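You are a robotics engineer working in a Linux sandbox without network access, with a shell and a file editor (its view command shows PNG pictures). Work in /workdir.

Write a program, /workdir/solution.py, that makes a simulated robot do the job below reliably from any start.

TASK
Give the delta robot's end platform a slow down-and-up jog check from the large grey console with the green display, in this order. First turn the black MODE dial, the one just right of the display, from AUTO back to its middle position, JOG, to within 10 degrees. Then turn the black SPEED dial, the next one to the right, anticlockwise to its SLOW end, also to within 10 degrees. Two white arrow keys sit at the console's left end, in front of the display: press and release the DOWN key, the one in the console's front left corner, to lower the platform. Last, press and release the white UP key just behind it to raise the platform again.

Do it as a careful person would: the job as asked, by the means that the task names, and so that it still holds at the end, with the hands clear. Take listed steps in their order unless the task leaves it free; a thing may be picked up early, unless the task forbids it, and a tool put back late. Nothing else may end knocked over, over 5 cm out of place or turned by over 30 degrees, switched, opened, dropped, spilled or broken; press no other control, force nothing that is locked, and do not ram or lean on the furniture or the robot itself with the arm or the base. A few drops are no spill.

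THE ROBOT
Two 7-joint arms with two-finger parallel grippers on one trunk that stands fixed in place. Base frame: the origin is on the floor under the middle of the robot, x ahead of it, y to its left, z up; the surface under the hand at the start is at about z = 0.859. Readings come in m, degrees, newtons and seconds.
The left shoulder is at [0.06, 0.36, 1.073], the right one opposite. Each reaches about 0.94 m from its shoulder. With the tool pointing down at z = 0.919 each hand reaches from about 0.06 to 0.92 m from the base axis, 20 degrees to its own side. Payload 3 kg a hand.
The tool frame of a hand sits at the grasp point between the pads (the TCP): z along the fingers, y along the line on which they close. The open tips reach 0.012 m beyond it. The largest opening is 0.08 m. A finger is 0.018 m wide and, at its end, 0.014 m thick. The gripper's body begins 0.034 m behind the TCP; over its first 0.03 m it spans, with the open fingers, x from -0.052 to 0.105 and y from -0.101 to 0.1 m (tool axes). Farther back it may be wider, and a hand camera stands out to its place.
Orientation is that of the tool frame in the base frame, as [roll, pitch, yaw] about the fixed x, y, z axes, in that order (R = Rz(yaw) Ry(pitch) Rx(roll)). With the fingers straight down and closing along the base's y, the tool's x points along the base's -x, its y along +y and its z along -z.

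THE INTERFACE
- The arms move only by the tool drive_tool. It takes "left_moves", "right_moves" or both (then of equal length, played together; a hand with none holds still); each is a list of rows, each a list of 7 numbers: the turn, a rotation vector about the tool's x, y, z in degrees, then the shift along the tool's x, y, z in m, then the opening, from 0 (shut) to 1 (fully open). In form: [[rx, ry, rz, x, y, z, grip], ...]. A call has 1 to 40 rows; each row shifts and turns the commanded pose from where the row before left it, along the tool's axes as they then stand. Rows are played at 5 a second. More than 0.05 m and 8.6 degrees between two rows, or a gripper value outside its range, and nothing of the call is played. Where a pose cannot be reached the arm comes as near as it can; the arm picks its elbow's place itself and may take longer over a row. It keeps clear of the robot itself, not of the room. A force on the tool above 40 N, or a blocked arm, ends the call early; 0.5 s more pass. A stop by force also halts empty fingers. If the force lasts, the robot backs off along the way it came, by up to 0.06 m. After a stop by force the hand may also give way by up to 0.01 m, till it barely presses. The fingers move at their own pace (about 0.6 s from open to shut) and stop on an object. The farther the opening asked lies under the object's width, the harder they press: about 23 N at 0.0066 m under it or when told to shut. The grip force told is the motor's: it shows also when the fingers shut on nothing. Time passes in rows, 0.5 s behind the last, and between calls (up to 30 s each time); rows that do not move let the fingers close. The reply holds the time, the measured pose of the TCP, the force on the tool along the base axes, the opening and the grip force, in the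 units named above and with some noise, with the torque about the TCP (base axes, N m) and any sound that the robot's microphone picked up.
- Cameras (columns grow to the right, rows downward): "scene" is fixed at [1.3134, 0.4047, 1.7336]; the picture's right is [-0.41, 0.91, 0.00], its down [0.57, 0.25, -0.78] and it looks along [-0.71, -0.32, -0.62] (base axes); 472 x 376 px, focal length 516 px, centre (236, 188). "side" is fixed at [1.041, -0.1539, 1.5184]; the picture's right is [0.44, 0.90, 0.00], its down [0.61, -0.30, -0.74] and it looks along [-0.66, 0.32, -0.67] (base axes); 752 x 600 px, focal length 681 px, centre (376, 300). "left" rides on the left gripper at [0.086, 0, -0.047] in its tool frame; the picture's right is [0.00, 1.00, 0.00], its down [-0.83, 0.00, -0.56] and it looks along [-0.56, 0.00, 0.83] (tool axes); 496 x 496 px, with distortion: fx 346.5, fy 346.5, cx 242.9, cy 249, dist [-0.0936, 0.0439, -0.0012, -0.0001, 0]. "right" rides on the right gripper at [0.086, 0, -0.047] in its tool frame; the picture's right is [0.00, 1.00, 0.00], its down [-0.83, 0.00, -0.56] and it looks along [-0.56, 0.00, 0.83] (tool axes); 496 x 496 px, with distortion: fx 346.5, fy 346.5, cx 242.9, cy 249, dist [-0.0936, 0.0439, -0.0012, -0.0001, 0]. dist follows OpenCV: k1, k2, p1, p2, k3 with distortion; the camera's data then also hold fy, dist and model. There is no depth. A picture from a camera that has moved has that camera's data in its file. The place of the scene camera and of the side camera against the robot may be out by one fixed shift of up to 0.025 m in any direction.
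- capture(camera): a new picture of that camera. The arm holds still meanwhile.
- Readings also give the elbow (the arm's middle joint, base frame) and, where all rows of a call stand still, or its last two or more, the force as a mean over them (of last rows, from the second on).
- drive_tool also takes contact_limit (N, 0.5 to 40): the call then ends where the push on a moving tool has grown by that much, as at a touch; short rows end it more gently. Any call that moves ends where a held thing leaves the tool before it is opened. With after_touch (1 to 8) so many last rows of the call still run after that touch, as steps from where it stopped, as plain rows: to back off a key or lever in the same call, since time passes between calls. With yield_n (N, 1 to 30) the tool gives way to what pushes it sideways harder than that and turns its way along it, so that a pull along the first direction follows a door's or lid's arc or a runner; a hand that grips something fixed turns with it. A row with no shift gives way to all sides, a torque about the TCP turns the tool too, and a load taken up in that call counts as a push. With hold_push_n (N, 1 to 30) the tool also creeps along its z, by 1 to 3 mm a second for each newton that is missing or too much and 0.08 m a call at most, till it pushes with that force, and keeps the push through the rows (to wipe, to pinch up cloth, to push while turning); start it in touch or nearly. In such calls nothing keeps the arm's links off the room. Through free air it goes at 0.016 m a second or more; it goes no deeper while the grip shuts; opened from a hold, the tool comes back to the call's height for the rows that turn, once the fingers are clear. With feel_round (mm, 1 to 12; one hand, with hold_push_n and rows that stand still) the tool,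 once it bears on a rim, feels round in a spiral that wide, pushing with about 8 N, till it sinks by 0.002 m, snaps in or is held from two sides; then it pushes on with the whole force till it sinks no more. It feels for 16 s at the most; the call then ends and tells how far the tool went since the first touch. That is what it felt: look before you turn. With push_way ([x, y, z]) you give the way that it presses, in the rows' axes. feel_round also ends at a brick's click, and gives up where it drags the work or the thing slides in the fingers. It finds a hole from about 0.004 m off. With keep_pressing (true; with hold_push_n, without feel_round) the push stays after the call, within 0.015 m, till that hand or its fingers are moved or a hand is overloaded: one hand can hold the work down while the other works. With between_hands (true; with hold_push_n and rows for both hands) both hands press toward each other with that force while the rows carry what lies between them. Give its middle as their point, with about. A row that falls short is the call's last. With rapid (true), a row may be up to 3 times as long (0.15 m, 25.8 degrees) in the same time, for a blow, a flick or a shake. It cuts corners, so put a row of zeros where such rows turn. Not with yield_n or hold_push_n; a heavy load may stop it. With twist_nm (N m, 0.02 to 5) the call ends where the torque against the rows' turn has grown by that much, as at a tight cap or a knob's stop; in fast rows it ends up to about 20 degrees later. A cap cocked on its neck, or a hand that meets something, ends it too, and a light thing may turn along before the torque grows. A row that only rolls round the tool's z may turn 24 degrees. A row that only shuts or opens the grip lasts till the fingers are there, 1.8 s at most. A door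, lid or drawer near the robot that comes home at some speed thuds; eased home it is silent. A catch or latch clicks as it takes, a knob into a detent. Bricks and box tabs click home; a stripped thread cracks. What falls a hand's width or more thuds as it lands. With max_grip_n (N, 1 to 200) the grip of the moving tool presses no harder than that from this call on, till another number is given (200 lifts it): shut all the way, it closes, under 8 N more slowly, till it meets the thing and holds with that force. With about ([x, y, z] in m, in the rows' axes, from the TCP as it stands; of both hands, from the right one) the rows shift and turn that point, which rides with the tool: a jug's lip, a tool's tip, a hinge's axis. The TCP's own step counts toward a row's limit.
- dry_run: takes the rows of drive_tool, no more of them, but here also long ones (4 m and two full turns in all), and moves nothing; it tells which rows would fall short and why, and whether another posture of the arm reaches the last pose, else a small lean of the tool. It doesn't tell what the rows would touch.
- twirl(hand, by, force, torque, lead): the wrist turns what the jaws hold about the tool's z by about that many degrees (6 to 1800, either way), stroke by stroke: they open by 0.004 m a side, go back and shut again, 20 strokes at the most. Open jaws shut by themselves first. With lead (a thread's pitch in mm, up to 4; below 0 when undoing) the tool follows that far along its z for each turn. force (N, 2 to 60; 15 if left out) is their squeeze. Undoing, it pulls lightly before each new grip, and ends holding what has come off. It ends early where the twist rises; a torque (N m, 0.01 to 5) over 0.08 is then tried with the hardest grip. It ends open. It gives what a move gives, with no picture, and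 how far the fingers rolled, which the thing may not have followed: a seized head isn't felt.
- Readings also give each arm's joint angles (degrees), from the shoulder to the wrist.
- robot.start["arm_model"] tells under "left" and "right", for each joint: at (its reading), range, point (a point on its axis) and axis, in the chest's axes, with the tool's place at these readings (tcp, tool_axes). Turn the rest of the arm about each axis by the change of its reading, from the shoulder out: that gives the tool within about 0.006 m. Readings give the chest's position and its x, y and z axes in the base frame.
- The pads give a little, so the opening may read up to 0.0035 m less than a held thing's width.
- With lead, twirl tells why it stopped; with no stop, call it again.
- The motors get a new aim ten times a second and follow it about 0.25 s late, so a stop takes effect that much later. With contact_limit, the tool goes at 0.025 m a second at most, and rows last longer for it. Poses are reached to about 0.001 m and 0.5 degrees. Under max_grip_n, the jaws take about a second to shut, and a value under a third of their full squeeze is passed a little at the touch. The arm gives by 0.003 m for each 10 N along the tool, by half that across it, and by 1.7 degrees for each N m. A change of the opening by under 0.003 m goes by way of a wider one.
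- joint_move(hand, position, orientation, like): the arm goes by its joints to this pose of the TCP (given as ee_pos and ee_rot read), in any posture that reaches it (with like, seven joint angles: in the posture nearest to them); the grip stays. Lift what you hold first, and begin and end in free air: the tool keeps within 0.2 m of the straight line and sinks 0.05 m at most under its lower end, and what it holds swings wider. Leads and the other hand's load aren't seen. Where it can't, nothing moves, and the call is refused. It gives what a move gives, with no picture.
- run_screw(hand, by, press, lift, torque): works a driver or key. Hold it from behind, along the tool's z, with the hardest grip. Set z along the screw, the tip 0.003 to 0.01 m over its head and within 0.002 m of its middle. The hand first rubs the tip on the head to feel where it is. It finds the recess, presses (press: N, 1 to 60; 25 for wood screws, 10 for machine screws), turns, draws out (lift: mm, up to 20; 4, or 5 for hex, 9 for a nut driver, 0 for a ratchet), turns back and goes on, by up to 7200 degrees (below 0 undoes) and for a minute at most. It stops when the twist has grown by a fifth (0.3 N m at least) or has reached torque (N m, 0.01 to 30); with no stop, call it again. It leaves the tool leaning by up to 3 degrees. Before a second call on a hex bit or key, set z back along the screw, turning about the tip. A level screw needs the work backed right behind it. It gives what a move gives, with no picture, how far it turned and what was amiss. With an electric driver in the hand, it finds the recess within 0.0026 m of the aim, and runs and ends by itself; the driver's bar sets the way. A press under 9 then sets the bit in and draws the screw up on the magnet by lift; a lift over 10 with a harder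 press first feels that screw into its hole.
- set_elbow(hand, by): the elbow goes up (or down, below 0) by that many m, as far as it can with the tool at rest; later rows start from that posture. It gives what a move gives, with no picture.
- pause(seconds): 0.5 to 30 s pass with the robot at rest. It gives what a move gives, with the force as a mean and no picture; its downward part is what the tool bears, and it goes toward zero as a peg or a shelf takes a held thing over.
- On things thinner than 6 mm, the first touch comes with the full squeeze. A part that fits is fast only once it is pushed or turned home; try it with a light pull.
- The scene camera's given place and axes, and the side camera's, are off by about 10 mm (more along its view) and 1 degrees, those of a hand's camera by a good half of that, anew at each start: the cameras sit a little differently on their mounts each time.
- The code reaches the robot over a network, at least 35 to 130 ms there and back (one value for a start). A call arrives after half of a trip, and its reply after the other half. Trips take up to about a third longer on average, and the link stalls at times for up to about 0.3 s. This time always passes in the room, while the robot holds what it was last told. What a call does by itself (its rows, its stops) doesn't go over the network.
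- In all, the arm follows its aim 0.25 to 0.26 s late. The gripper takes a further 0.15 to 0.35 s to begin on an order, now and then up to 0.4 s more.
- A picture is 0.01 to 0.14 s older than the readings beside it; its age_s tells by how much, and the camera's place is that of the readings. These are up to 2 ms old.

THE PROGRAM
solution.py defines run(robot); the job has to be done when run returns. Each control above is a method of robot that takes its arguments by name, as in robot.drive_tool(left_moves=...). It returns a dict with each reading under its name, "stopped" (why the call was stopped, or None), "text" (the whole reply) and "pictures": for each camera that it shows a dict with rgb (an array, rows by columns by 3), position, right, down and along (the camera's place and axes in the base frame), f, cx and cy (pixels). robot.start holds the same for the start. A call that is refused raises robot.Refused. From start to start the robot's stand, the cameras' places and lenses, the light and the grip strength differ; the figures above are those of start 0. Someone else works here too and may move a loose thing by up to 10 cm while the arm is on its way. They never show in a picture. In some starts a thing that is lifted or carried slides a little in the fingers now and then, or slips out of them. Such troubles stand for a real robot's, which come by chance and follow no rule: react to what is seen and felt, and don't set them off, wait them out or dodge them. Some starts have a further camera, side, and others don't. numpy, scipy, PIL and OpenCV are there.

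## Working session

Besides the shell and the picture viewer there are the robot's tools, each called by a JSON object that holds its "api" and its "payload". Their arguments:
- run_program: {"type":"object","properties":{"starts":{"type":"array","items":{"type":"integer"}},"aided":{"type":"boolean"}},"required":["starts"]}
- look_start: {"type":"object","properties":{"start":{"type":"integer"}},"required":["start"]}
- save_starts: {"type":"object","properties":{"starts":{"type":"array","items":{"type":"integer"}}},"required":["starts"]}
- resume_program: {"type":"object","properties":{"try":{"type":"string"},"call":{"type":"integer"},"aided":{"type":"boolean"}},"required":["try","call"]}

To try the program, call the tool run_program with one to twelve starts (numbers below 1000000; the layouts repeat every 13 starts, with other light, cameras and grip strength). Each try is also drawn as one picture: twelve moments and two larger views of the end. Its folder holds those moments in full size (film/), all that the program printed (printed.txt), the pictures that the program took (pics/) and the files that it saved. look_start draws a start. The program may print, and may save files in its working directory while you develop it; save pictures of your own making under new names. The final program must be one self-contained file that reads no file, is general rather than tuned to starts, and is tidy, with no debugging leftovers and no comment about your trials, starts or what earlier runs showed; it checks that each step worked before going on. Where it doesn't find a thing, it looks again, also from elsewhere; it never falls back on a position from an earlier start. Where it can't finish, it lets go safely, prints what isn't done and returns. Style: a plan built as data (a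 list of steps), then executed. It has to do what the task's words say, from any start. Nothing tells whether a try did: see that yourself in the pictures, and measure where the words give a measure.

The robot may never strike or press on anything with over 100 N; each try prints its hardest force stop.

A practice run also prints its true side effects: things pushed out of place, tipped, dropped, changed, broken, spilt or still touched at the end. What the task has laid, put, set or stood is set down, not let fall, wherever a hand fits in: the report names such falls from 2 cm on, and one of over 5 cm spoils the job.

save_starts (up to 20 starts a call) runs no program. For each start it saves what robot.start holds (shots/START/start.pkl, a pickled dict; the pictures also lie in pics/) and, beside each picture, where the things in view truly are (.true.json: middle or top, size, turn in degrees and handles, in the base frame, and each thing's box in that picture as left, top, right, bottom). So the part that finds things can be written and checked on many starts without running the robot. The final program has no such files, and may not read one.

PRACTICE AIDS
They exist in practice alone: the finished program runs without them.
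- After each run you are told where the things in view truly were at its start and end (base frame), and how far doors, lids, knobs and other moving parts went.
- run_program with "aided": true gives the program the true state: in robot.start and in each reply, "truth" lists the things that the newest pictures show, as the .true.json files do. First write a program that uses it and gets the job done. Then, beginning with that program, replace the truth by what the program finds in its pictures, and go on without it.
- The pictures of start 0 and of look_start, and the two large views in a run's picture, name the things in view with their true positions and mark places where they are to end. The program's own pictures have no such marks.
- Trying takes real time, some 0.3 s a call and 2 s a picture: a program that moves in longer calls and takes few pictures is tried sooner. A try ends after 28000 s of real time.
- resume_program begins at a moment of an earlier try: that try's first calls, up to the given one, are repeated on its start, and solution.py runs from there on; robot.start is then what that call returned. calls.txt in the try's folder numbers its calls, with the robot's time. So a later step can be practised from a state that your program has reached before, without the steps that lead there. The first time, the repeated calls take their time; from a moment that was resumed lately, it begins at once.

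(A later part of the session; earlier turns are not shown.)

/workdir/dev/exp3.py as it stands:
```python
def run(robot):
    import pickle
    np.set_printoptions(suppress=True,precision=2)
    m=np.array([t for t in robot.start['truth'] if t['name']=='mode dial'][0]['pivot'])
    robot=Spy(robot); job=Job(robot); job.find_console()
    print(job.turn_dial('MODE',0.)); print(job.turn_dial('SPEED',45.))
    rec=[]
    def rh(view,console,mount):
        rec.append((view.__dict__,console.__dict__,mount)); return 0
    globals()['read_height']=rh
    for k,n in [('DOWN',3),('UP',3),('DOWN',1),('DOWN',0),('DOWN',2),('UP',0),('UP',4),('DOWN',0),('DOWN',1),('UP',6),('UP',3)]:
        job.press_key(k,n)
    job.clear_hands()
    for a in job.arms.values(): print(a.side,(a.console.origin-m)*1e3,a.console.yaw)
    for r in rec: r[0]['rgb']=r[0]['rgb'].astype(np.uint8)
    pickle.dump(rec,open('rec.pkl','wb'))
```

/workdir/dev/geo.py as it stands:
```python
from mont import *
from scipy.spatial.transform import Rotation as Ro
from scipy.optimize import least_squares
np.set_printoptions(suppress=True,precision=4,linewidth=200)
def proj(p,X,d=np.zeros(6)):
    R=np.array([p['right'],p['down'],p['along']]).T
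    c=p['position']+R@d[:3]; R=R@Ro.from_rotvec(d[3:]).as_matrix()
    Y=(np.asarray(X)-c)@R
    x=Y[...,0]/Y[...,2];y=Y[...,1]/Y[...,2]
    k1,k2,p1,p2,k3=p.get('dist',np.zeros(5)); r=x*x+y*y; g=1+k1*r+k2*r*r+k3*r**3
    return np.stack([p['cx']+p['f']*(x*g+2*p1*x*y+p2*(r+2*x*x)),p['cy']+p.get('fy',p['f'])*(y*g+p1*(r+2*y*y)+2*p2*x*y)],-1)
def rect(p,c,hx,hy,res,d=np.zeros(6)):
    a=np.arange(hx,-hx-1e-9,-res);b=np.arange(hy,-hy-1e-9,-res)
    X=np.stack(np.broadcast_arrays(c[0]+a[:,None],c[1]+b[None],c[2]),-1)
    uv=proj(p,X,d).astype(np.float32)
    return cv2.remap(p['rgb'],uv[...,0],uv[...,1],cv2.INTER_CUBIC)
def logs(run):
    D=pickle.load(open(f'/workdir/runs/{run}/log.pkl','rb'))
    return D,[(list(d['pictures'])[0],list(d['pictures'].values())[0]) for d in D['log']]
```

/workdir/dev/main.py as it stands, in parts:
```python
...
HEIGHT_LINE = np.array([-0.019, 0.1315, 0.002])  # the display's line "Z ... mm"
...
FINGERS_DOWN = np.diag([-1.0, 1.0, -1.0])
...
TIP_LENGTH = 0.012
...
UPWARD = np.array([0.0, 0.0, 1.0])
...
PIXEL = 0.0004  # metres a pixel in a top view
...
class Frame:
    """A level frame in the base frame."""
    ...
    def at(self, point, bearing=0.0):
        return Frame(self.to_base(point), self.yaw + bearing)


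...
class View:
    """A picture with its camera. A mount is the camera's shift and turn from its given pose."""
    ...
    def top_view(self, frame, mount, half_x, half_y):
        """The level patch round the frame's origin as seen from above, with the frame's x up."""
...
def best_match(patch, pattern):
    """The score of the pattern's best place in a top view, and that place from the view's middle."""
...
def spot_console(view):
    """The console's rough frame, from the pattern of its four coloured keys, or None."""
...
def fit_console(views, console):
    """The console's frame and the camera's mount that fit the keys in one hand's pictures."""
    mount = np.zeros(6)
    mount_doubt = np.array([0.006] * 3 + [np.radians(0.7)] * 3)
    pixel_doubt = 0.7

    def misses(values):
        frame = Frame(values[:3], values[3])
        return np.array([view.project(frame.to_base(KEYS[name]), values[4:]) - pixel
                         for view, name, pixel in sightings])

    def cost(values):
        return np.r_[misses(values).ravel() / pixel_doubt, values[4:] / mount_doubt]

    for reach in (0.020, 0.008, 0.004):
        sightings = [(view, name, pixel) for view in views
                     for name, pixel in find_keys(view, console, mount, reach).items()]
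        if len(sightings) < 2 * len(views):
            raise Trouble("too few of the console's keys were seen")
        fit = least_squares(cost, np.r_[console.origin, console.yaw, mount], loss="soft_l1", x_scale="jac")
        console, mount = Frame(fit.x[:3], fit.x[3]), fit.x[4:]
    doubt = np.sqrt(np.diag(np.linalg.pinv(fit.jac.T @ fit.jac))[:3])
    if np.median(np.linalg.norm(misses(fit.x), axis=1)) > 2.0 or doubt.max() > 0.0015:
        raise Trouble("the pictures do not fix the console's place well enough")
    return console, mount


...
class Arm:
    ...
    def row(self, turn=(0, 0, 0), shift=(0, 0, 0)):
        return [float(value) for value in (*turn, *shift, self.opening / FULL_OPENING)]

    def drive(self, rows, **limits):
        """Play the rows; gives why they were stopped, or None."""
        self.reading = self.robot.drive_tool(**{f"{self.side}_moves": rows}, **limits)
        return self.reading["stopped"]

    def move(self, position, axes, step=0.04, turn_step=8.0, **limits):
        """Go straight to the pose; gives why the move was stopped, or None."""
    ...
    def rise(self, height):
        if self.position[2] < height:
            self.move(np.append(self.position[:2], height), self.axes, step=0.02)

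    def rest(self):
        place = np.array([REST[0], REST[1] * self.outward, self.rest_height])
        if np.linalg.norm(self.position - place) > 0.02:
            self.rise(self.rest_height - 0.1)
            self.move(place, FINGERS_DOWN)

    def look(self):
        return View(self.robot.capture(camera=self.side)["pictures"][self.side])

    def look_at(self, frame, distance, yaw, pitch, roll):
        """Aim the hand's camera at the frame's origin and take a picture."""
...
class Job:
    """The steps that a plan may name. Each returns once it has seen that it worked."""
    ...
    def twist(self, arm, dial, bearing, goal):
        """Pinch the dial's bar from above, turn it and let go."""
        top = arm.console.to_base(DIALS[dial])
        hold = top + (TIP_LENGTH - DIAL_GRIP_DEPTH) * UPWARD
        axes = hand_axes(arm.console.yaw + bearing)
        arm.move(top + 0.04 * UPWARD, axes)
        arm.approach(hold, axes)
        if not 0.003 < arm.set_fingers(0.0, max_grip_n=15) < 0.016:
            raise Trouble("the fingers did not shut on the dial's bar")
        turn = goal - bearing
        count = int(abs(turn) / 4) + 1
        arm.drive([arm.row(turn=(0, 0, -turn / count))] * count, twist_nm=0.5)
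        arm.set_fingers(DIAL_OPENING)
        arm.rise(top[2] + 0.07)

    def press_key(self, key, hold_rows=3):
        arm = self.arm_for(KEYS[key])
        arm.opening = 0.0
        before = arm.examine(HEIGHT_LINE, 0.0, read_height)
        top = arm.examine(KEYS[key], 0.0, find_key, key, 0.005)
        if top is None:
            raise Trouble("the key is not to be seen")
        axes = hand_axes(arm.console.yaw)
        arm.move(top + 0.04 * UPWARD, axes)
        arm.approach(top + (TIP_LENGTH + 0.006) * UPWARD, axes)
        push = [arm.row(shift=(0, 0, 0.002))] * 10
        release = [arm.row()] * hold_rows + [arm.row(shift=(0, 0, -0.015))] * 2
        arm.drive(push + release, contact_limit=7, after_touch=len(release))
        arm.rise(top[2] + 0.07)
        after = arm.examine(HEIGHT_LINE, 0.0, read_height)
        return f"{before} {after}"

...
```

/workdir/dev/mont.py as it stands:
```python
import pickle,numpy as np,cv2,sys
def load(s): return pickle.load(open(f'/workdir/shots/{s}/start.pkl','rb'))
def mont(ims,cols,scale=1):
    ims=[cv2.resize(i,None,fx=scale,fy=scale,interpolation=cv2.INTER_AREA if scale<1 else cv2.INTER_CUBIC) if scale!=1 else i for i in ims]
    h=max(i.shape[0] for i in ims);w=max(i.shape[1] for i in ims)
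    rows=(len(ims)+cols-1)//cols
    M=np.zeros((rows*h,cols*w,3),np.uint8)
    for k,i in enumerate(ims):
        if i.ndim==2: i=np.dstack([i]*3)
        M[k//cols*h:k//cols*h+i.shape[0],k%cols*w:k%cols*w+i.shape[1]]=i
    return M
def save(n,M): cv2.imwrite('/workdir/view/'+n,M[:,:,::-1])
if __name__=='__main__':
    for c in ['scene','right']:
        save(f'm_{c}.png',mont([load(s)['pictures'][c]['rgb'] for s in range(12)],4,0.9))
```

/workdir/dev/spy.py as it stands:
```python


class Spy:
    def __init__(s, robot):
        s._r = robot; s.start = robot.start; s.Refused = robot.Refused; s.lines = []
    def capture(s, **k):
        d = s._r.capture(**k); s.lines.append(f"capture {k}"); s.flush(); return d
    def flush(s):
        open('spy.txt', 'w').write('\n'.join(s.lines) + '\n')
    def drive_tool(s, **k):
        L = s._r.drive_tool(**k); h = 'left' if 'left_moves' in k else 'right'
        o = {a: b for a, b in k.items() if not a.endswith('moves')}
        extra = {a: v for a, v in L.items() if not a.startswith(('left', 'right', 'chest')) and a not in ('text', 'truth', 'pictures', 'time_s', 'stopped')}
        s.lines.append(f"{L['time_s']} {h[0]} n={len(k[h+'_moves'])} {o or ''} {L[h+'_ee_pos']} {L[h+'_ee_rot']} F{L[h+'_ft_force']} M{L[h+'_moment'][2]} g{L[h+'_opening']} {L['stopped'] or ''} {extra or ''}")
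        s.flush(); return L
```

View /workdir/view/e1.png

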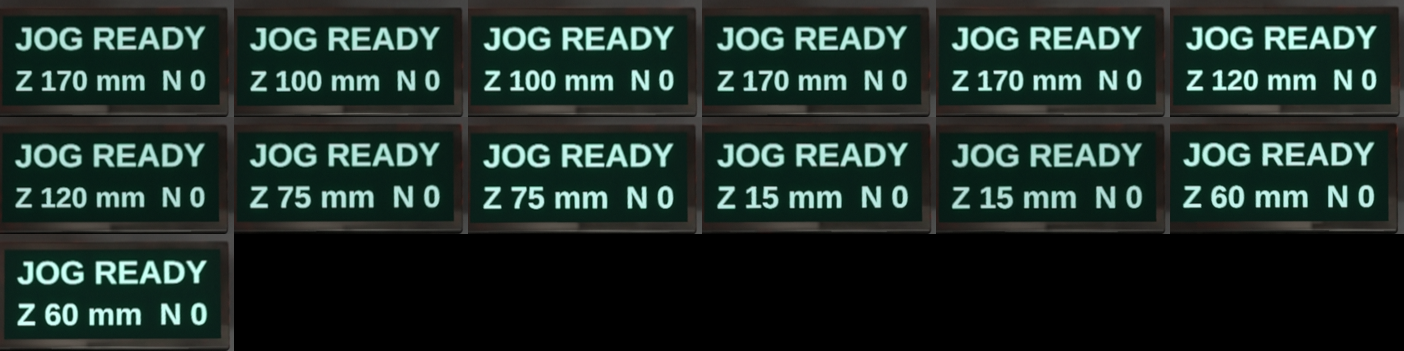

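```bash
cd /workdir; grep -v capture runs/004_start4/spy.txt | tail -22 | sed -e "s/{'contact_limit': \([0-9]*\)/{c\1/; s/'after_touch'/at/; s/; it went on from row 11': ''//; s/ F\[.*g0.0//" | cut -c1-120; grep -c ' l n' runs/004_start4/spy.txt runs/004_start2/spy.txt; cd dev; cat > exp4.py <<'E'
def run(robot):
    np.set_printoptions(suppress=True,precision=2)
    job=Job(robot)
    for side,kw in (('left',{}),('right',{'contact_limit':6})):
        a=job.arms[side]; a.rest(); p=a.position
        out=[]
        for i in range(90):
            d=np.array([0.03,0.03,0.03])*(1 if i%2==0 else 0)
            p0=a.position
            try: a.move(p+d,FINGERS_DOWN,**kw)
            except robot.Refused as e: out.append('refused');break
            gain=(a.position-p0)/(p+d-p0)
            out.append(f'{i}:{gain[1]:.2f}')
            if gain[1]>1.3:
                print(side,'gain',gain)
                a.reading=robot.joint_move(hand=side,position=list(map(float,p+d)),orientation=[180,0,180]); out.append('JM')
        print(side,' '.join(out))
E
cat main.py spy.py exp4.py > ../solution.py
```

```text
121.7 l n=5 {c6} [0.6348, 0.1088, 0.8905] [180.0, -0.2, -179.6]  
122.5 l n=1 {c6} [0.637, 0.1076, 0.8908] [-180.0, 0.3, -179.6]  
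126.2 l n=14 {c7, at: 4} [0.6371, 0.108, 0.9086] [179.9, 0.3, -179.6]  {'a touch in row 9, 'heard': 'click'}
127.1 l n=2  [0.636, 0.1078, 0.9439] [-180.0, 0.3, -179.6]  
128.4 l n=4  [0.7732, 0.0587, 0.937] [-179.7, -0.1, 179.9]  
129.2 l n=1  [0.77, 0.0611, 0.9393] [179.8, 0.0, -179.5]  
131.0 l n=2  [0.706, 0.1129, 0.9506] [179.8, 0.0, -179.6]  
132.6 l n=1  [0.7082, 0.1101, 0.9115] [-179.7, 0.1, -179.6]  
134.1 l n=5 {c6} [0.7107, 0.106, 0.8894] [179.8, 0.0, -179.6]  
134.8 l n=1 {c6} [0.708, 0.1075, 0.8903] [-179.9, 0.1, -180.0]  
138.2 l n=12 {c7, at: 2} [0.707, 0.107, 0.9126] [-179.9, 0.0, -179.9]  {'a touch in row 9, 'heard': 'click'}
139.2 l n=2  [0.7033, 0.1084, 0.9519] [-179.9, 0.0, -179.9]  
140.5 l n=3  [0.7806, 0.0385, 0.9228] [180.0, -0.3, -179.4]  
141.4 l n=1  [0.7664, 0.0778, 0.9487] [-179.9, 0.3, -179.8]  
143.2 l n=2  [0.7003, 0.1205, 0.9581] [180.0, 0.3, -179.9]  
144.9 l n=2  [0.7141, 0.0986, 0.894] [180.0, -0.5, -179.4]  
146.1 l n=3 {c6} [0.7092, 0.113, 0.8905] [180.0, 0.0, -179.9]  
147.2 l n=2 {c6} [0.7077, 0.1054, 0.8892] [179.9, 0.3, -179.5]  
148.0 l n=1 {c6} [0.7092, 0.1093, 0.8915] [179.9, 0.3, -179.6]  
148.7 l n=1 {c6} [0.7073, 0.1068, 0.89] [180.0, -0.2, -179.6]  
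149.5 l n=1 {c6} [0.709, 0.1082, 0.8903] [180.0, -0.2, -179.6]  
153.3 l n=16 {c7, at: 6} [0.7071, 0.1089, 0.9198] [180.0, -0.2, -180.0]  {'a touch in row 7, 'heard': 'click, click'}
runs/004_start4/spy.txt:63
runs/004_start2/spy.txt:62
```

{"api": "run_program", "payload": {"starts": [2], "aided": true}}

```text
start 2: the program ran to its end; ended at 326 s after 182 calls; force stops 0; side effects: none; picture: runs/005_start2/film.png
truly, at the start (base frame, m): mode dial middle [0.738, -0.02, 0.873], turned to 90.0 degrees (shut 0.0, open 90.0); speed dial middle [0.738, -0.122, 0.873], turned to 90.0 degrees (shut 0.0, open 90.0); down key middle [0.588, 0.158, 0.867], slid to -0.0 (shut 0.0, open 0.004); up key middle [0.658, 0.158, 0.867], slid to -0.0 (shut 0.0, open 0.004); reset key middle [0.588, -0.14, 0.867], slid to -0.0 (shut 0.0, open 0.004); vacuum switch middle [0.6, -0.218, 0.873], turned to 0.0 degrees (shut 0.0, open 90.0); cycle stop key middle [0.588, -0.085, 0.867], slid to -0.0 (shut 0.0, open 0.004); home key middle [0.588, -0.03, 0.867], slid to -0.0 (shut 0.0, open 0.004); start key middle [0.652, -0.085, 0.867], slid to -0.0 (shut 0.0, open 0.004); emergency stop button middle [0.726, -0.218, 0.889], slid to 0.0 (shut 0.0, open 0.008); turn key middle [0.652, -0.03, 0.867], slid to -0.0 (shut 0.0, open 0.004); jog-right key middle [0.624, 0.022, 0.867], slid to -0.0 (shut 0.0, open 0.004); out key middle [0.58, 0.065, 0.867], slid to -0.0 (shut 0.0, open 0.004); jog-left key middle [0.624, 0.108, 0.867], slid to -0.0 (shut 0.0, open 0.004); vision lamp switch middle [0.61, -0.397, 0.873], turned to 90.0 degrees (shut 0.0, open 90.0); in key middle [0.666, 0.065, 0.867], slid to -0.0 (shut 0.0, open 0.004)
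truly, at the end (base frame, m): mode dial middle [0.738, -0.02, 0.873], turned to 90.0 degrees (shut 0.0, open 90.0); speed dial middle [0.738, -0.122, 0.873], turned to 90.0 degrees (shut 0.0, open 90.0); down key middle [0.588, 0.158, 0.867], slid to -0.0 (shut 0.0, open 0.004); up key middle [0.658, 0.158, 0.867], slid to -0.0 (shut 0.0, open 0.004); vision lamp switch middle [0.61, -0.397, 0.873], turned to 90.0 degrees (shut 0.0, open 90.0); main switch middle [0.61, -0.507, 0.872], turned to 90.0 degrees (shut 0.0, open 90.0); vacuum switch middle [0.6, -0.218, 0.873], turned to 0.0 degrees (shut 0.0, open 90.0); reset key middle [0.588, -0.14, 0.867], slid to -0.0 (shut 0.0, open 0.004); infeed belt switch middle [0.735, -0.383, 0.873], turned to 0.0 degrees (shut 0.0, open 90.0); outfeed belt switch middle [0.735, -0.453, 0.873], turned to 0.0 degrees (shut 0.0, open 90.0); emergency stop button middle [0.726, -0.218, 0.889], slid to 0.0 (shut 0.0, open 0.008); sample tile middle [0.63, 0.45, 0.805], turned -84.0 degrees; program dial middle [0.735, -0.525, 0.873], turned to 0.0 degrees (shut 0.0, open 90.0); cycle stop key middle [0.588, -0.085, 0.867], slid to -0.0 (shut 0.0, open 0.004); jog-left key middle [0.624, 0.108, 0.867], slid to -0.0 (shut 0.0, open 0.004); start key middle [0.652, -0.085, 0.867], slid to -0.0 (shut 0.0, open 0.004)
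truly, parts that move: mode dial turns from 0 (shut) to 90 (open) degrees: 90 at the start, 90 to 90 on the way, 90 at the end; speed dial turns from 0 (shut) to 90 (open) degrees: 90 at the start, 90 to 90 on the way, 90 at the end; down key slides from 0 (shut) to 4 (open) mm: -0 at the start, -0 to -0 on the way, -0 at the end; up key slides from 0 (shut) to 4 (open) mm: -0 at the start, -0 to -0 on the way, -0 at the end; reset key slides from 0 (shut) to 4 (open) mm: -0 at the start, -0 to -0 on the way, -0 at the end; vacuum switch turns from 0 (shut) to 90 (open) degrees: 0 at the start, 0 to 0 on the way, 0 at the end; cycle stop key slides from 0 (shut) to 4 (open) mm: -0 at the start, -0 to -0 on the way, -0 at the end; home key slides from 0 (shut) to 4 (open) mm: -0 at the start, -0 to -0 on the way, -0 at the end
left 0:1.01 1:1.01 2:1.00 3:1.04 4:1.01 5:1.04 6:0.99 7:0.99 8:1.01 9:0.95 10:1.00 11:1.01 12:0.97 13:0.98 14:0.99 15:0.98 16:1.03 17:1.05 18:1.01 19:0.97 20:1.00 21:1.03 22:1.00 23:1.00 24:0.94 25:1.00 26:0.97 27:0.93 28:1.05 29:0.97 30:0.95 31:0.99 32:0.95 33:0.98 34:0.99 35:0.99 36:1.01 37:1.01 38:1.02 39:0.96 40:1.02 41:1.02 42:0.99 43:1.04 44:0.98 45:0.95 46:1.02 47:1.04 48:1.05 49:1.01 50:1.00 51:0.96 52:0.96 53:1.00 54:1.00 55:1.01 56:1.01 57:1.09 58:1.05 59:1.05 60:1.01 61:0.94 62:0.99 63:0.99 64:0.99 65:0.96 66:0.95 67:1.00 68:1.02 69:0.96 70:0.94 71:1.01 72:1.03 73:0.97 74:0.99 75:0.98 76:0.94 77:0.95 78:1.01 79:1.04 80:1.03 81:1.01 82:1.02 83:1.02 84:0.99 85:1.02 86:1.05 87:1.00 88:0.99 89:1.02
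right 0:0.99 1:1.01 2:1.02 3:0.95 4:0.97 5:1.01 6:0.93 7:1.00 8:1.05 9:1.02 10:1.05 11:1.00 12:0.99 13:1.01 14:1.01 15:1.01 16:0.98 17:0.95 18:1.00 19:1.05 20:1.02 21:0.99 22:1.02 23:0.97 24:1.01 25:1.09 26:1.06 27:1.01 28:1.01 29:1.01 30:0.98 31:0.96 32:0.99 33:0.97 34:0.98 35:1.01 36:1.00 37:0.97 38:1.03 39:0.98 40:0.95 41:1.03 42:1.00 43:0.97 44:0.99 45:1.02 46:0.99 47:0.94 48:0.97 49:0.96 50:0.96 51:1.01 52:1.00 53:0.96 54:0.95 55:0.98 56:1.04 57:1.03 58:1.00 59:1.03 60:1.05 61:0.99 62:0.93 63:0.92 64:0.98 65:1.00 66:0.95 67:1.00 68:0.98 69:0.98 70:1.07 71:1.00 72:0.98 73:0.99 74:0.98 75:0.95 76:0.99 77:0.99 78:1.00 79:1.01 80:0.98 81:0.99 82:0.96 83:0.96 84:0.98 85:1.01 86:1.00 87:0.95 88:0.97 89:0.96
```

```bash
cd /workdir/dev; python3 - <<'E'
s=open('main.py').read()
old=s[s.index("        push = [arm.row(shift=(0, 0, 0.002))] * 10"):s.index("        arm.rise(top[2] + 0.07)\n        after")]
new='''        arm.drive([arm.row(shift=(0, 0, 0.0035))] * 4 + [arm.row()] * hold_rows, contact_limit=20)
        print(key,hold_rows,'depth',((top+TIP_LENGTH*UPWARD-arm.position)*1e3).round(1),arm.reading[arm.side+'_ft_force'],arm.reading.get('heard'),arm.reading['stopped'])
        arm.drive([arm.row(shift=(0, 0, -0.015))] * 2)
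'''
open('main.py','w').write(s.replace(old,new))
s=open('exp3.py').read()
s=s.replace("[('DOWN',3),('UP',3),('DOWN',1),('DOWN',0),('DOWN',2),('UP',0),('UP',4),('DOWN',0),('DOWN',1),('UP',6),('UP',3)]","[('DOWN',3),('UP',3),('DOWN',0),('DOWN',0),('DOWN',0),('UP',1),('UP',0),('DOWN',2),('UP',4),('UP',2),('UP',3)]")
open('exp3.py','w').write(s)
E
cat main.py spy.py exp3.py > ../solution.py
```

```text
(no output)
```

{"api": "run_program", "payload": {"starts": [4,9], "aided": true}}

```text
start 4: the program ran to its end; ended at 190 s after 178 calls; force stops 0; side effects: none; picture: runs/006_start4/film.png
truly, at the start (base frame, m): mode dial middle [0.788, -0.07, 0.873], turned to 90.0 degrees (shut 0.0, open 90.0); speed dial middle [0.788, -0.172, 0.873], turned to 90.0 degrees (shut 0.0, open 90.0); down key middle [0.638, 0.108, 0.867], slid to -0.0 (shut 0.0, open 0.004); up key middle [0.708, 0.108, 0.867], slid to -0.0 (shut 0.0, open 0.004); vacuum switch middle [0.65, -0.268, 0.873], turned to 0.0 degrees (shut 0.0, open 90.0); reset key middle [0.638, -0.19, 0.867], slid to -0.0 (shut 0.0, open 0.004); cycle stop key middle [0.638, -0.135, 0.867], slid to -0.0 (shut 0.0, open 0.004); emergency stop button middle [0.776, -0.268, 0.889], slid to 0.0 (shut 0.0, open 0.008); start key middle [0.702, -0.135, 0.867], slid to -0.0 (shut 0.0, open 0.004); home key middle [0.638, -0.08, 0.867], slid to -0.0 (shut 0.0, open 0.004); turn key middle [0.702, -0.08, 0.867], slid to -0.0 (shut 0.0, open 0.004); vision lamp switch middle [0.66, -0.447, 0.873], turned to 90.0 degrees (shut 0.0, open 90.0); jog-right key middle [0.674, -0.028, 0.867], slid to -0.0 (shut 0.0, open 0.004); jog-left key middle [0.674, 0.058, 0.867], slid to -0.0 (shut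 0.0, open 0.004); out key middle [0.63, 0.015, 0.867], slid to -0.0 (shut 0.0, open 0.004); infeed belt switch middle [0.785, -0.433, 0.873], turned to 0.0 degrees (shut 0.0, open 90.0)
truly, at the end (base frame, m): mode dial middle [0.788, -0.07, 0.873], turned to 44.8 degrees (shut 0.0, open 90.0); speed dial middle [0.788, -0.172, 0.873], turned to 0.0 degrees (shut 0.0, open 90.0); down key middle [0.638, 0.108, 0.867], slid to -0.0 (shut 0.0, open 0.004); up key middle [0.708, 0.108, 0.867], slid to -0.0 (shut 0.0, open 0.004); vision lamp switch middle [0.66, -0.447, 0.873], turned to 90.0 degrees (shut 0.0, open 90.0); vacuum switch middle [0.65, -0.268, 0.873], turned to 0.0 degrees (shut 0.0, open 90.0); main switch middle [0.66, -0.557, 0.872], turned to 90.0 degrees (shut 0.0, open 90.0); reset key middle [0.638, -0.19, 0.867], slid to -0.0 (shut 0.0, open 0.004)
truly, parts that move: mode dial turns from 0 (shut) to 90 (open) degrees: 90 at the start, 44.8 to 90 on the way, 44.8 at the end; speed dial turns from 0 (shut) to 90 (open) degrees: 90 at the start, -0 to 90 on the way, 0 at the end; down key slides from 0 (shut) to 4 (open) mm: -0 at the start, -0 to 4 on the way, -0 at the end; up key slides from 0 (shut) to 4 (open) mm: -0 at the start, -0 to 4 on the way, -0 at the end; vacuum switch turns from 0 (shut) to 90 (open) degrees: 0 at the start, 0 to 0 on the way, 0 at the end; reset key slides from 0 (shut) to 4 (open) mm: -0 at the start, -0 to -0 on the way, -0 at the end; cycle stop key slides from 0 (shut) to 4 (open) mm: -0 at the start, -0 to -0 on the way, -0 at the end; emergency stop button slides from 0 (shut) to 8 (open) mm: 0 at the start, 0 to 0 on the way, 0 at the end
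the pointer is -0.5 degrees from its mark
the pointer is -0.1 degrees from its mark
DOWN 3 depth [-0.3  0.1  3.2] [-2.2, -0.1, 7.2] click None
UP 3 depth [0.4 0.4 3.5] [-3.2, 1.5, 5.8] click None
DOWN 0 depth [-0.1  0.5  3.3] [-2.9, 2.0, 8.7] click None
DOWN 0 depth [-0.6  0.2  3.3] [-3.5, 1.7, 9.9] click None
DOWN 0 depth [0.2 0.1 3.2] [-1.9, 0.3, 6.2] click None
UP 1 depth [-0.6  0.8  3.4] [-3.5, 2.4, 9.0] click None
UP 0 depth [-0.3 -0.7  3.2] [-1.3, 0.7, 7.8] click None
DOWN 2 depth [-0.1 -0.1  3.6] [-4.5, 2.8, 10.0] click None
UP 4 depth [-0.   0.2  3.3] [-3.9, 1.3, 7.9] click None
UP 2 depth [-0.6  0.4  3.1] [-2.4, -0.8, 6.6] click None
UP 3 depth [0.3 0.3 3.6] [-5.1, 2.4, 8.9] click None
right [-0.08 -0.36  0.04] 0.08469180585176048
left [-0.05  0.9  -1.09] 0.24997676015934636

start 9: the program ran to its end; ended at 180 s after 182 calls; force stops 0; side effects: none; picture: runs/006_start9/film.png
truly, at the start (base frame, m): mode dial middle [0.688, -0.02, 0.873], turned to 90.0 degrees (shut 0.0, open 90.0); speed dial middle [0.688, -0.122, 0.873], turned to 90.0 degrees (shut 0.0, open 90.0); down key middle [0.538, 0.158, 0.867], slid to -0.0 (shut 0.0, open 0.004); up key middle [0.608, 0.158, 0.867], slid to -0.0 (shut 0.0, open 0.004); vacuum switch middle [0.55, -0.218, 0.873], turned to 0.0 degrees (shut 0.0, open 90.0); reset key middle [0.538, -0.14, 0.867], slid to -0.0 (shut 0.0, open 0.004); cycle stop key middle [0.538, -0.085, 0.867], slid to -0.0 (shut 0.0, open 0.004); emergency stop button middle [0.676, -0.218, 0.889], slid to 0.0 (shut 0.0, open 0.008); start key middle [0.602, -0.085, 0.867], slid to -0.0 (shut 0.0, open 0.004); home key middle [0.538, -0.03, 0.867], slid to -0.0 (shut 0.0, open 0.004); turn key middle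 [0.602, -0.03, 0.867], slid to -0.0 (shut 0.0, open 0.004); sample tile middle [0.58, 0.45, 0.805], turned -84.0 degrees; jog-right key middle [0.574, 0.022, 0.867], slid to -0.0 (shut 0.0, open 0.004); vision lamp switch middle [0.56, -0.397, 0.873], turned to 90.0 degrees (shut 0.0, open 90.0); jog-left key middle [0.574, 0.108, 0.867], slid to -0.0 (shut 0.0, open 0.004); out key middle [0.53, 0.065, 0.867], slid to -0.0 (shut 0.0, open 0.004)
truly, at the end (base frame, m): mode dial middle [0.688, -0.02, 0.873], turned to 45.1 degrees (shut 0.0, open 90.0); speed dial middle [0.688, -0.122, 0.873], turned to -0.0 degrees (shut 0.0, open 90.0); down key middle [0.538, 0.158, 0.867], slid to -0.0 (shut 0.0, open 0.004); up key middle [0.608, 0.158, 0.867], slid to -0.0 (shut 0.0, open 0.004); vision lamp switch middle [0.56, -0.397, 0.873], turned to 90.0 degrees (shut 0.0, open 90.0); main switch middle [0.56, -0.507, 0.872], turned to 90.0 degrees (shut 0.0, open 90.0); vacuum switch middle [0.55, -0.218, 0.873], turned to 0.0 degrees (shut 0.0, open 90.0); sample tile middle [0.58, 0.45, 0.805], turned -84.0 degrees; infeed belt switch middle [0.685, -0.383, 0.873], turned to 0.0 degrees (shut 0.0, open 90.0); outfeed belt switch middle [0.685, -0.453, 0.873], turned to 0.0 degrees (shut 0.0, open 90.0); emergency stop button middle [0.676, -0.218, 0.889], slid to 0.0 (shut 0.0, open 0.008); reset key middle [0.538, -0.14, 0.867], slid to -0.0 (shut 0.0, open 0.004); program dial middle [0.685, -0.525, 0.873], turned to 0.0 degrees (shut 0.0, open 90.0); jog-left key middle [0.574, 0.108, 0.867], slid to -0.0 (shut 0.0, open 0.004); out key middle [0.53, 0.065, 0.867], slid to -0.0 (shut 0.0, open 0.004); cycle stop key middle [0.538, -0.085, 0.867], slid to -0.0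 (shut 0.0, open 0.004)
truly, parts that move: mode dial turns from 0 (shut) to 90 (open) degrees: 90 at the start, 45 to 90 on the way, 45.1 at the end; speed dial turns from 0 (shut) to 90 (open) degrees: 90 at the start, -0 to 90 on the way, -0 at the end; down key slides from 0 (shut) to 4 (open) mm: -0 at the start, -0 to 4 on the way, -0 at the end; up key slides from 0 (shut) to 4 (open) mm: -0 at the start, -0 to 4 on the way, -0 at the end; vacuum switch turns from 0 (shut) to 90 (open) degrees: 0 at the start, 0 to 0 on the way, 0 at the end; reset key slides from 0 (shut) to 4 (open) mm: -0 at the start, -0 to -0 on the way, -0 at the end; cycle stop key slides from 0 (shut) to 4 (open) mm: -0 at the start, -0 to -0 on the way, -0 at the end; emergency stop button slides from 0 (shut) to 8 (open) mm: 0 at the start, 0 to 0 on the way, 0 at the end
the pointer is -0.3 degrees from its mark
the pointer is -0.6 degrees from its mark
DOWN 3 depth [-0.3 -0.2  4.6] [-7.7, 0.8, 12.0] click None
UP 3 depth [-0.7  0.   4.5] [-4.2, 1.2, 11.1] click None
DOWN 0 depth [-1.1 -0.3  4.5] [-2.5, 1.3, 7.1] click None
DOWN 0 depth [-1.3  0.9  4.5] [-1.6, 2.3, 8.4] click None
DOWN 0 depth [-0.8  0.6  4.6] [-3.2, 0.2, 8.5] click None
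UP 1 depth [ 0.5 -0.5  4.5] [-3.0, -0.5, 8.5] click None
UP 0 depth [-0.   1.2  4.6] [-2.0, -1.2, 4.6] click None
DOWN 2 depth [0.2 0.6 4.6] [-4.0, -0.6, 10.0] click None
UP 4 depth [0.7 0.3 4.6] [-3.4, -1.0, 8.8] click None
UP 2 depth [-0.1 -0.3  4.5] [-4.4, 3.2, 7.6] click None
UP 3 depth [ 1.3 -1.2  4.5] [-1.0, 1.8, 5.8] click None
right [0.03 0.54 0.07] 0.327557005152055
left [-0.51 -0.04  0.08] 0.09638285237666593
```

```bash
cd /workdir/dev; cat > t3.py <<'E'
from main import *
from mont import *
def recs(run):
    out=[]
    for v,c,m in pickle.load(open(f'../runs/{run}/rec.pkl','rb')):
        V=View.__new__(View);V.__dict__.update(v);V.rgb=V.rgb.astype(np.float32);out.append((V,Frame(**c),m))
    return out
if __name__=='__main__':
    ims=[]
    for run in ['006_start4','006_start9']:
        R=recs(run)
        for V,c,m in R[:1]+R[1::2]: ims.append(np.pad(V.top_view(c.at(HEIGHT_LINE),m,0.010,0.059).astype(np.uint8),((2,2),(2,2),(0,0)),constant_values=128))
    save('e1.png',mont(ims,4,1.2))
E
python3 t3.py
```

```text
(no output)
```

View /workdir/view/e1.png

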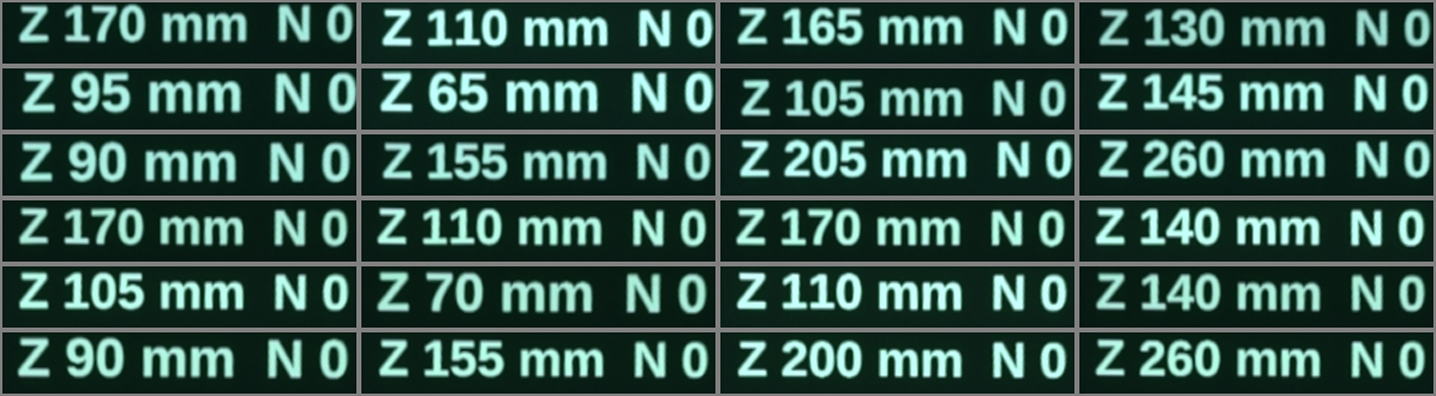

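```bash
cd /workdir/dev; cat > t4.py <<'E'
from main import *
from geo import logs
np.set_printoptions(suppress=True,precision=2,linewidth=200)
D,L=logs('002_start0');m=D['m']
V=[View(p) for c,p in L if c=='right']
VL=[View(p) for c,p in L if c=='left']
k,mt=fit_console(V[:7],spot_console(View(D['start']['pictures']['right'])))
for z in (0.002,0.004,0.005,0.006,0.007):
    P=[]
    ref=V[0].top_view(k.at([-0.019,0.088,z]),mt,0.009,0.014)[...,1].copy()
    for i in (1,4,5,6,7,8):
        s,sh=best_match(V[i].top_view(k.at([-0.019,0.088,z]),mt,0.016,0.021)[...,1],ref); P.append([*sh[:2]*1e3,s])
    print(z,np.array(P).ravel())
    g=V[0].top_view(k.at([-0.019,0.1315,z]),mt,0.011,0.061)[...,1]>120
    r=np.flatnonzero(g.any(1));c=np.flatnonzero(g.any(0));print('   centre',-0.019+(g.shape[0]//2-(r[0]+r[-1])/2)*PIXEL,0.1315+(g.shape[1]//2-(c[0]+c[-1])/2)*PIXEL,(r[-1]-r[0])*PIXEL,(c[-1]-c[0])*PIXEL)
E
python3 t4.py
python3 - <<'E'
s=open('main.py').read()
s=s.replace('''    def look(self):
''','''    def look(self):
        """A picture from the hand's camera, once the hand has come to rest."""
        self.drive([self.row()])
''')
s=s.replace("    doubt = np.sqrt(np.diag(np.linalg.pinv","    print('fit',len(sightings),np.percentile(np.linalg.norm(misses(fit.x), axis=1),[50,90,100]))\n    doubt = np.sqrt(np.diag(np.linalg.pinv")
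open('main.py','w').write(s)
s=open('exp3.py').read()
import re
s=re.sub(r"for k,n in \[.*\]:","for k,n in [('DOWN',5),('UP',7),('DOWN',7),('DOWN',1),('UP',2),('UP',7)]:",s)
open('exp3.py','w').write(s)
E
cat main.py spy.py exp3.py > ../solution.py
```

```text
0.002 [ 0.12  0.76  0.99 -0.06  0.82  0.99  0.69  1.4   0.98  0.01  0.58  0.97  0.34  1.25  0.98 -0.68 -0.23  0.94]
   centre -0.0184 0.13190000000000002 0.011600000000000001 0.10880000000000001
0.004 [-0.05  0.11  0.99  0.23  0.48  0.99  0.31  0.64  0.98 -0.23  0.17  0.97  0.39  0.64  0.97 -0.02  0.25  0.95]
   centre -0.0196 0.1307 0.011600000000000001 0.108
0.005 [-0.13 -0.21  0.98  0.43  0.29  0.99  0.05  0.24  0.99 -0.29 -0.02  0.98  0.37  0.33  0.98  0.2   0.44  0.95]
   centre -0.02 0.1303 0.011600000000000001 0.108
0.006 [-0.1  -0.53  0.98  0.52  0.1   0.99 -0.2  -0.16  0.98 -0.47 -0.2   0.97  0.33  0.02  0.98  0.52  0.68  0.95]
   centre -0.0208 0.1297 0.011600000000000001 0.1076
0.007 [-0.19 -0.85  0.99  0.72 -0.05  0.99 -0.46 -0.52  0.99 -0.53 -0.39  0.98  0.3  -0.29  0.97  0.74  0.91  0.95]
   centre -0.0212 0.1291 0.011600000000000001 0.1072
```

{"api": "run_program", "payload": {"starts": [4,3,11], "aided": true}}

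```text
start 4: the program ran to its end; ended at 166 s after 150 calls; force stops 1, the hardest at 40 N; side effects: none; picture: runs/007_start4/film.png
truly, at the start (base frame, m): mode dial middle [0.788, -0.07, 0.873], turned to 90.0 degrees (shut 0.0, open 90.0); speed dial middle [0.788, -0.172, 0.873], turned to 90.0 degrees (shut 0.0, open 90.0); down key middle [0.638, 0.108, 0.867], slid to -0.0 (shut 0.0, open 0.004); up key middle [0.708, 0.108, 0.867], slid to -0.0 (shut 0.0, open 0.004); vacuum switch middle [0.65, -0.268, 0.873], turned to 0.0 degrees (shut 0.0, open 90.0); reset key middle [0.638, -0.19, 0.867], slid to -0.0 (shut 0.0, open 0.004); cycle stop key middle [0.638, -0.135, 0.867], slid to -0.0 (shut 0.0, open 0.004); emergency stop button middle [0.776, -0.268, 0.889], slid to 0.0 (shut 0.0, open 0.008); start key middle [0.702, -0.135, 0.867], slid to -0.0 (shut 0.0, open 0.004); home key middle [0.638, -0.08, 0.867], slid to -0.0 (shut 0.0, open 0.004); turn key middle [0.702, -0.08, 0.867], slid to -0.0 (shut 0.0, open 0.004); vision lamp switch middle [0.66, -0.447, 0.873], turned to 90.0 degrees (shut 0.0, open 90.0); jog-right key middle [0.674, -0.028, 0.867], slid to -0.0 (shut 0.0, open 0.004); jog-left key middle [0.674, 0.058, 0.867], slid to -0.0 (shut 0.0, open 0.004); out key middle [0.63, 0.015, 0.867], slid to -0.0 (shut 0.0, open 0.004); infeed belt switch middle [0.785, -0.433, 0.873], turned to 0.0 degrees (shut 0.0, open 90.0)
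truly, at the end (base frame, m): mode dial middle [0.788, -0.07, 0.873], turned to 45.0 degrees (shut 0.0, open 90.0); speed dial middle [0.788, -0.172, 0.873], turned to -0.0 degrees (shut 0.0, open 90.0); down key middle [0.638, 0.108, 0.867], slid to -0.0 (shut 0.0, open 0.004); up key middle [0.708, 0.108, 0.867], slid to -0.0 (shut 0.0, open 0.004); vision lamp switch middle [0.66, -0.447, 0.873], turned to 90.0 degrees (shut 0.0, open 90.0); vacuum switch middle [0.65, -0.268, 0.873], turned to 0.0 degrees (shut 0.0, open 90.0); main switch middle [0.66, -0.557, 0.872], turned to 90.0 degrees (shut 0.0, open 90.0); reset key middle [0.638, -0.19, 0.867], slid to -0.0 (shut 0.0, open 0.004)
truly, parts that move: mode dial turns from 0 (shut) to 90 (open) degrees: 90 at the start, 45 to 90 on the way, 45 at the end; speed dial turns from 0 (shut) to 90 (open) degrees: 90 at the start, 0 to 90 on the way, -0 at the end; down key slides from 0 (shut) to 4 (open) mm: -0 at the start, -0 to 4 on the way, -0 at the end; up key slides from 0 (shut) to 4 (open) mm: -0 at the start, -0 to 4 on the way, -0 at the end; vacuum switch turns from 0 (shut) to 90 (open) degrees: 0 at the start, 0 to 0 on the way, 0 at the end; reset key slides from 0 (shut) to 4 (open) mm: -0 at the start, -0 to -0 on the way, -0 at the end; cycle stop key slides from 0 (shut) to 4 (open) mm: -0 at the start, -0 to -0 on the way, -0 at the end; emergency stop button slides from 0 (shut) to 8 (open) mm: 0 at the start, 0 to 0 on the way, 0 at the end
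fit 38 [0.59 1.34 1.43]
the pointer is -0.6 degrees from its mark
the pointer is -0.1 degrees from its mark
fit 37 [0.53 1.46 2.61]
DOWN 5 depth [ 0.1 -0.1  4.7] [-4.0, -0.4, 8.5] click None
UP 7 depth [0.5 0.8 2.9] [-1.8, 0.8, 2.6] click stopped in row 5 (left hand): the force on the tool passed its limit at 40 N (the readings are from after the stop); the commanded pose is now the measured one
DOWN 7 depth [0.7 0.6 4.5] [-1.2, 0.5, 5.5] click None
DOWN 1 depth [0.3 0.  4.6] [-3.5, 1.1, 8.6] click None
UP 2 depth [-0.   0.4  4.6] [-1.2, 1.6, 4.9] click None
UP 7 depth [-0.1 -0.4  4.1] [-2.1, 1.1, 4.5] click None
right [-0.51 -0.2   0.26] 0.16070217715903767
left [-0.02  0.69  0.24] 0.1080809083486734

start 3: the program ran to its end; ended at 159 s after 151 calls; force stops 0; side effects: none; picture: runs/007_start3/film.png
truly, at the start (base frame, m): mode dial middle [0.688, -0.02, 0.873], turned to 90.0 degrees (shut 0.0, open 90.0); speed dial middle [0.688, -0.122, 0.873], turned to 90.0 degrees (shut 0.0, open 90.0); down key middle [0.538, 0.158, 0.867], slid to -0.0 (shut 0.0, open 0.004); up key middle [0.608, 0.158, 0.867], slid to -0.0 (shut 0.0, open 0.004); emergency stop button middle [0.676, -0.218, 0.889], slid to 0.0 (shut 0.0, open 0.008); jog-left key middle [0.574, 0.108, 0.867], slid to -0.0 (shut 0.0, open 0.004); vacuum switch middle [0.55, -0.218, 0.873], turned to 0.0 degrees (shut 0.0, open 90.0); out key middle [0.53, 0.065, 0.867], slid to -0.0 (shut 0.0, open 0.004); reset key middle [0.538, -0.14, 0.867], slid to -0.0 (shut 0.0, open 0.004); in key middle [0.616, 0.065, 0.867], slid to -0.0 (shut 0.0, open 0.004); start key middle [0.602, -0.085, 0.867], slid to -0.0 (shut 0.0, open 0.004); cycle stop key middle [0.538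, -0.085, 0.867], slid to -0.0 (shut 0.0, open 0.004); jog-right key middle [0.574, 0.022, 0.867], slid to -0.0 (shut 0.0, open 0.004); vision lamp switch middle [0.56, -0.397, 0.873], turned to 90.0 degrees (shut 0.0, open 90.0); infeed belt switch middle [0.685, -0.383, 0.873], turned to 0.0 degrees (shut 0.0, open 90.0); turn key middle [0.602, -0.03, 0.867], slid to -0.0 (shut 0.0, open 0.004)
truly, at the end (base frame, m): mode dial middle [0.688, -0.02, 0.873], turned to 45.2 degrees (shut 0.0, open 90.0); speed dial middle [0.688, -0.122, 0.873], turned to 0.0 degrees (shut 0.0, open 90.0); down key middle [0.538, 0.158, 0.867], slid to -0.0 (shut 0.0, open 0.004); up key middle [0.608, 0.158, 0.867], slid to -0.0 (shut 0.0, open 0.004); vision lamp switch middle [0.56, -0.397, 0.873], turned to 90.0 degrees (shut 0.0, open 90.0); main switch middle [0.56, -0.507, 0.872], turned to 90.0 degrees (shut 0.0, open 90.0); vacuum switch middle [0.55, -0.218, 0.873], turned to 0.0 degrees (shut 0.0, open 90.0); sample tile middle [0.58, 0.45, 0.805], turned -84.0 degrees; infeed belt switch middle [0.685, -0.383, 0.873], turned to 0.0 degrees (shut 0.0, open 90.0); outfeed belt switch middle [0.685, -0.453, 0.873], turned to 0.0 degrees (shut 0.0, open 90.0); emergency stop button middle [0.676, -0.218, 0.889], slid to 0.0 (shut 0.0, open 0.008); reset key middle [0.538, -0.14, 0.867], slid to -0.0 (shut 0.0, open 0.004); jog-left key middle [0.574, 0.108, 0.867], slid to -0.0 (shut 0.0, open 0.004); program dial middle [0.685, -0.525, 0.873], turned to 0.0 degrees (shut 0.0, open 90.0)
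truly, parts that move: mode dial turns from 0 (shut) to 90 (open) degrees: 90 at the start, 44.4 to 90 on the way, 45.2 at the end; speed dial turns from 0 (shut) to 90 (open) degrees: 90 at the start, -0 to 90 on the way, 0 at the end; down key slides from 0 (shut) to 4 (open) mm: -0 at the start, -0 to 4 on the way, -0 at the end; up key slides from 0 (shut) to 4 (open) mm: -0 at the start, -0 to 4 on the way, -0 at the end; emergency stop button slides from 0 (shut) to 8 (open) mm: 0 at the start, 0 to 0 on the way, 0 at the end; jog-left key slides from 0 (shut) to 4 (open) mm: -0 at the start, -0 to -0 on the way, -0 at the end; vacuum switch turns from 0 (shut) to 90 (open) degrees: 0 at the start, 0 to 0 on the way, 0 at the end; out key slides from 0 (shut) to 4 (open) mm: -0 at the start, -0 to -0 on the way, -0 at the end
fit 39 [0.6  1.05 2.27]
the pointer is -0.9 degrees from its mark
the pointer is +0.1 degrees from its mark
fit 36 [0.53 1.07 2.  ]
DOWN 5 depth [-0.4 -0.3  4.7] [0.2, 0.5, 7.0] click None
UP 7 depth [-0.4 -0.9  4.7] [-4.3, 2.2, 8.8] click None
DOWN 7 depth [-0.6 -0.5  4.7] [-2.6, -0.8, 8.2] click None
DOWN 1 depth [ 0.  -1.5  4.7] [-3.3, 2.6, 10.1] click None
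UP 2 depth [ 0.1 -0.5  4.7] [-2.7, 1.2, 7.9] click None
UP 7 depth [ 0.1 -0.5  4.8] [-4.4, 1.1, 7.4] click None
right [-0.16  0.91  0.5 ] 0.3878154962136473
left [-0.23 -0.01  0.27] 0.10724196334850283

start 11: the program ran to its end; ended at 173 s after 155 calls; force stops 0; side effects: none; picture: runs/007_start11/film.png
truly, at the start (base frame, m): mode dial middle [0.738, -0.02, 0.873], turned to 90.0 degrees (shut 0.0, open 90.0); speed dial middle [0.738, -0.122, 0.873], turned to 90.0 degrees (shut 0.0, open 90.0); down key middle [0.588, 0.158, 0.867], slid to -0.0 (shut 0.0, open 0.004); up key middle [0.658, 0.158, 0.867], slid to -0.0 (shut 0.0, open 0.004); vacuum switch middle [0.6, -0.218, 0.873], turned to 0.0 degrees (shut 0.0, open 90.0); reset key middle [0.588, -0.14, 0.867], slid to -0.0 (shut 0.0, open 0.004); cycle stop key middle [0.588, -0.085, 0.867], slid to -0.0 (shut 0.0, open 0.004); home key middle [0.588, -0.03, 0.867], slid to -0.0 (shut 0.0, open 0.004); start key middle [0.652, -0.085, 0.867], slid to -0.0 (shut 0.0, open 0.004); vision lamp switch middle [0.61, -0.397, 0.873], turned to 90.0 degrees (shut 0.0, open 90.0); emergency stop button middle [0.726, -0.218, 0.889], slid to 0.0 (shut 0.0, open 0.008); jog-left key middle [0.624, 0.108, 0.867], slid to -0.0 (shut 0.0, open 0.004); out key middle [0.58, 0.065, 0.867], slid to -0.0 (shut 0.0, open 0.004); turn key middle [0.652, -0.03, 0.867], slid to -0.0 (shut 0.0, open 0.004); jog-right key middle [0.624, 0.022, 0.867], slid to -0.0 (shut 0.0, open 0.004); in key middle [0.666, 0.065, 0.867], slid to -0.0 (shut 0.0, open 0.004)
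truly, at the end (base frame, m): mode dial middle [0.738, -0.02, 0.873], turned to 44.8 degrees (shut 0.0, open 90.0); speed dial middle [0.738, -0.122, 0.873], turned to -0.0 degrees (shut 0.0, open 90.0); down key middle [0.588, 0.158, 0.867], slid to -0.0 (shut 0.0, open 0.004); up key middle [0.658, 0.158, 0.867], slid to -0.0 (shut 0.0, open 0.004); vision lamp switch middle [0.61, -0.397, 0.873], turned to 90.0 degrees (shut 0.0, open 90.0); main switch middle [0.61, -0.507, 0.872], turned to 90.0 degrees (shut 0.0, open 90.0); vacuum switch middle [0.6, -0.218, 0.873], turned to 0.0 degrees (shut 0.0, open 90.0); reset key middle [0.588, -0.14, 0.867], slid to -0.0 (shut 0.0, open 0.004); infeed belt switch middle [0.735, -0.383, 0.873], turned to 0.0 degrees (shut 0.0, open 90.0); outfeed belt switch middle [0.735, -0.453, 0.873], turned to 0.0 degrees (shut 0.0, open 90.0); emergency stop button middle [0.726, -0.218, 0.889], slid to 0.0 (shut 0.0, open 0.008); program dial middle [0.735, -0.525, 0.873], turned to 0.0 degrees (shut 0.0, open 90.0); sample tile middle [0.63, 0.45, 0.805], turned -84.0 degrees; cycle stop key middle [0.588, -0.085, 0.867], slid to -0.0 (shut 0.0, open 0.004)
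truly, parts that move: mode dial turns from 0 (shut) to 90 (open) degrees: 90 at the start, 44.7 to 90 on the way, 44.8 at the end; speed dial turns from 0 (shut) to 90 (open) degrees: 90 at the start, -0 to 90 on the way, -0 at the end; down key slides from 0 (shut) to 4 (open) mm: -0 at the start, -0 to 4 on the way, -0 at the end; up key slides from 0 (shut) to 4 (open) mm: -0 at the start, -0 to 4 on the way, -0 at the end; vacuum switch turns from 0 (shut) to 90 (open) degrees: 0 at the start, 0 to 0 on the way, 0 at the end; reset key slides from 0 (shut) to 4 (open) mm: -0 at the start, -0 to -0 on the way, -0 at the end; cycle stop key slides from 0 (shut) to 4 (open) mm: -0 at the start, -0 to -0 on the way, -0 at the end; home key slides from 0 (shut) to 4 (open) mm: -0 at the start, -0 to -0 on the way, -0 at the end
fit 41 [0.65 1.63 2.85]
the pointer is +0.1 degrees from its mark
the pointer is -0.5 degrees from its mark
fit 35 [0.7  1.6  1.92]
DOWN 5 depth [ 0.1 -0.6  5.2] [-3.4, 1.0, 6.9] click None
UP 7 depth [1.1 0.1 4.9] [-0.6, 1.2, 5.1] click None
DOWN 7 depth [-0.3 -0.1  4.9] [-1.4, 0.9, 4.7] click None
DOWN 1 depth [-0.4 -0.1  5.2] [-1.4, 0.9, 5.1] click None
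UP 2 depth [-0.2 -0.5  5.3] [-0.9, 2.4, 5.5] click None
UP 7 depth [-0.6  0.1  4.4] [-1.7, 0.1, 4.5] click None
right [0.4  1.26 0.92] 0.40991559934289873
left [0.24 0.44 0.75] 0.27364682993719297
```

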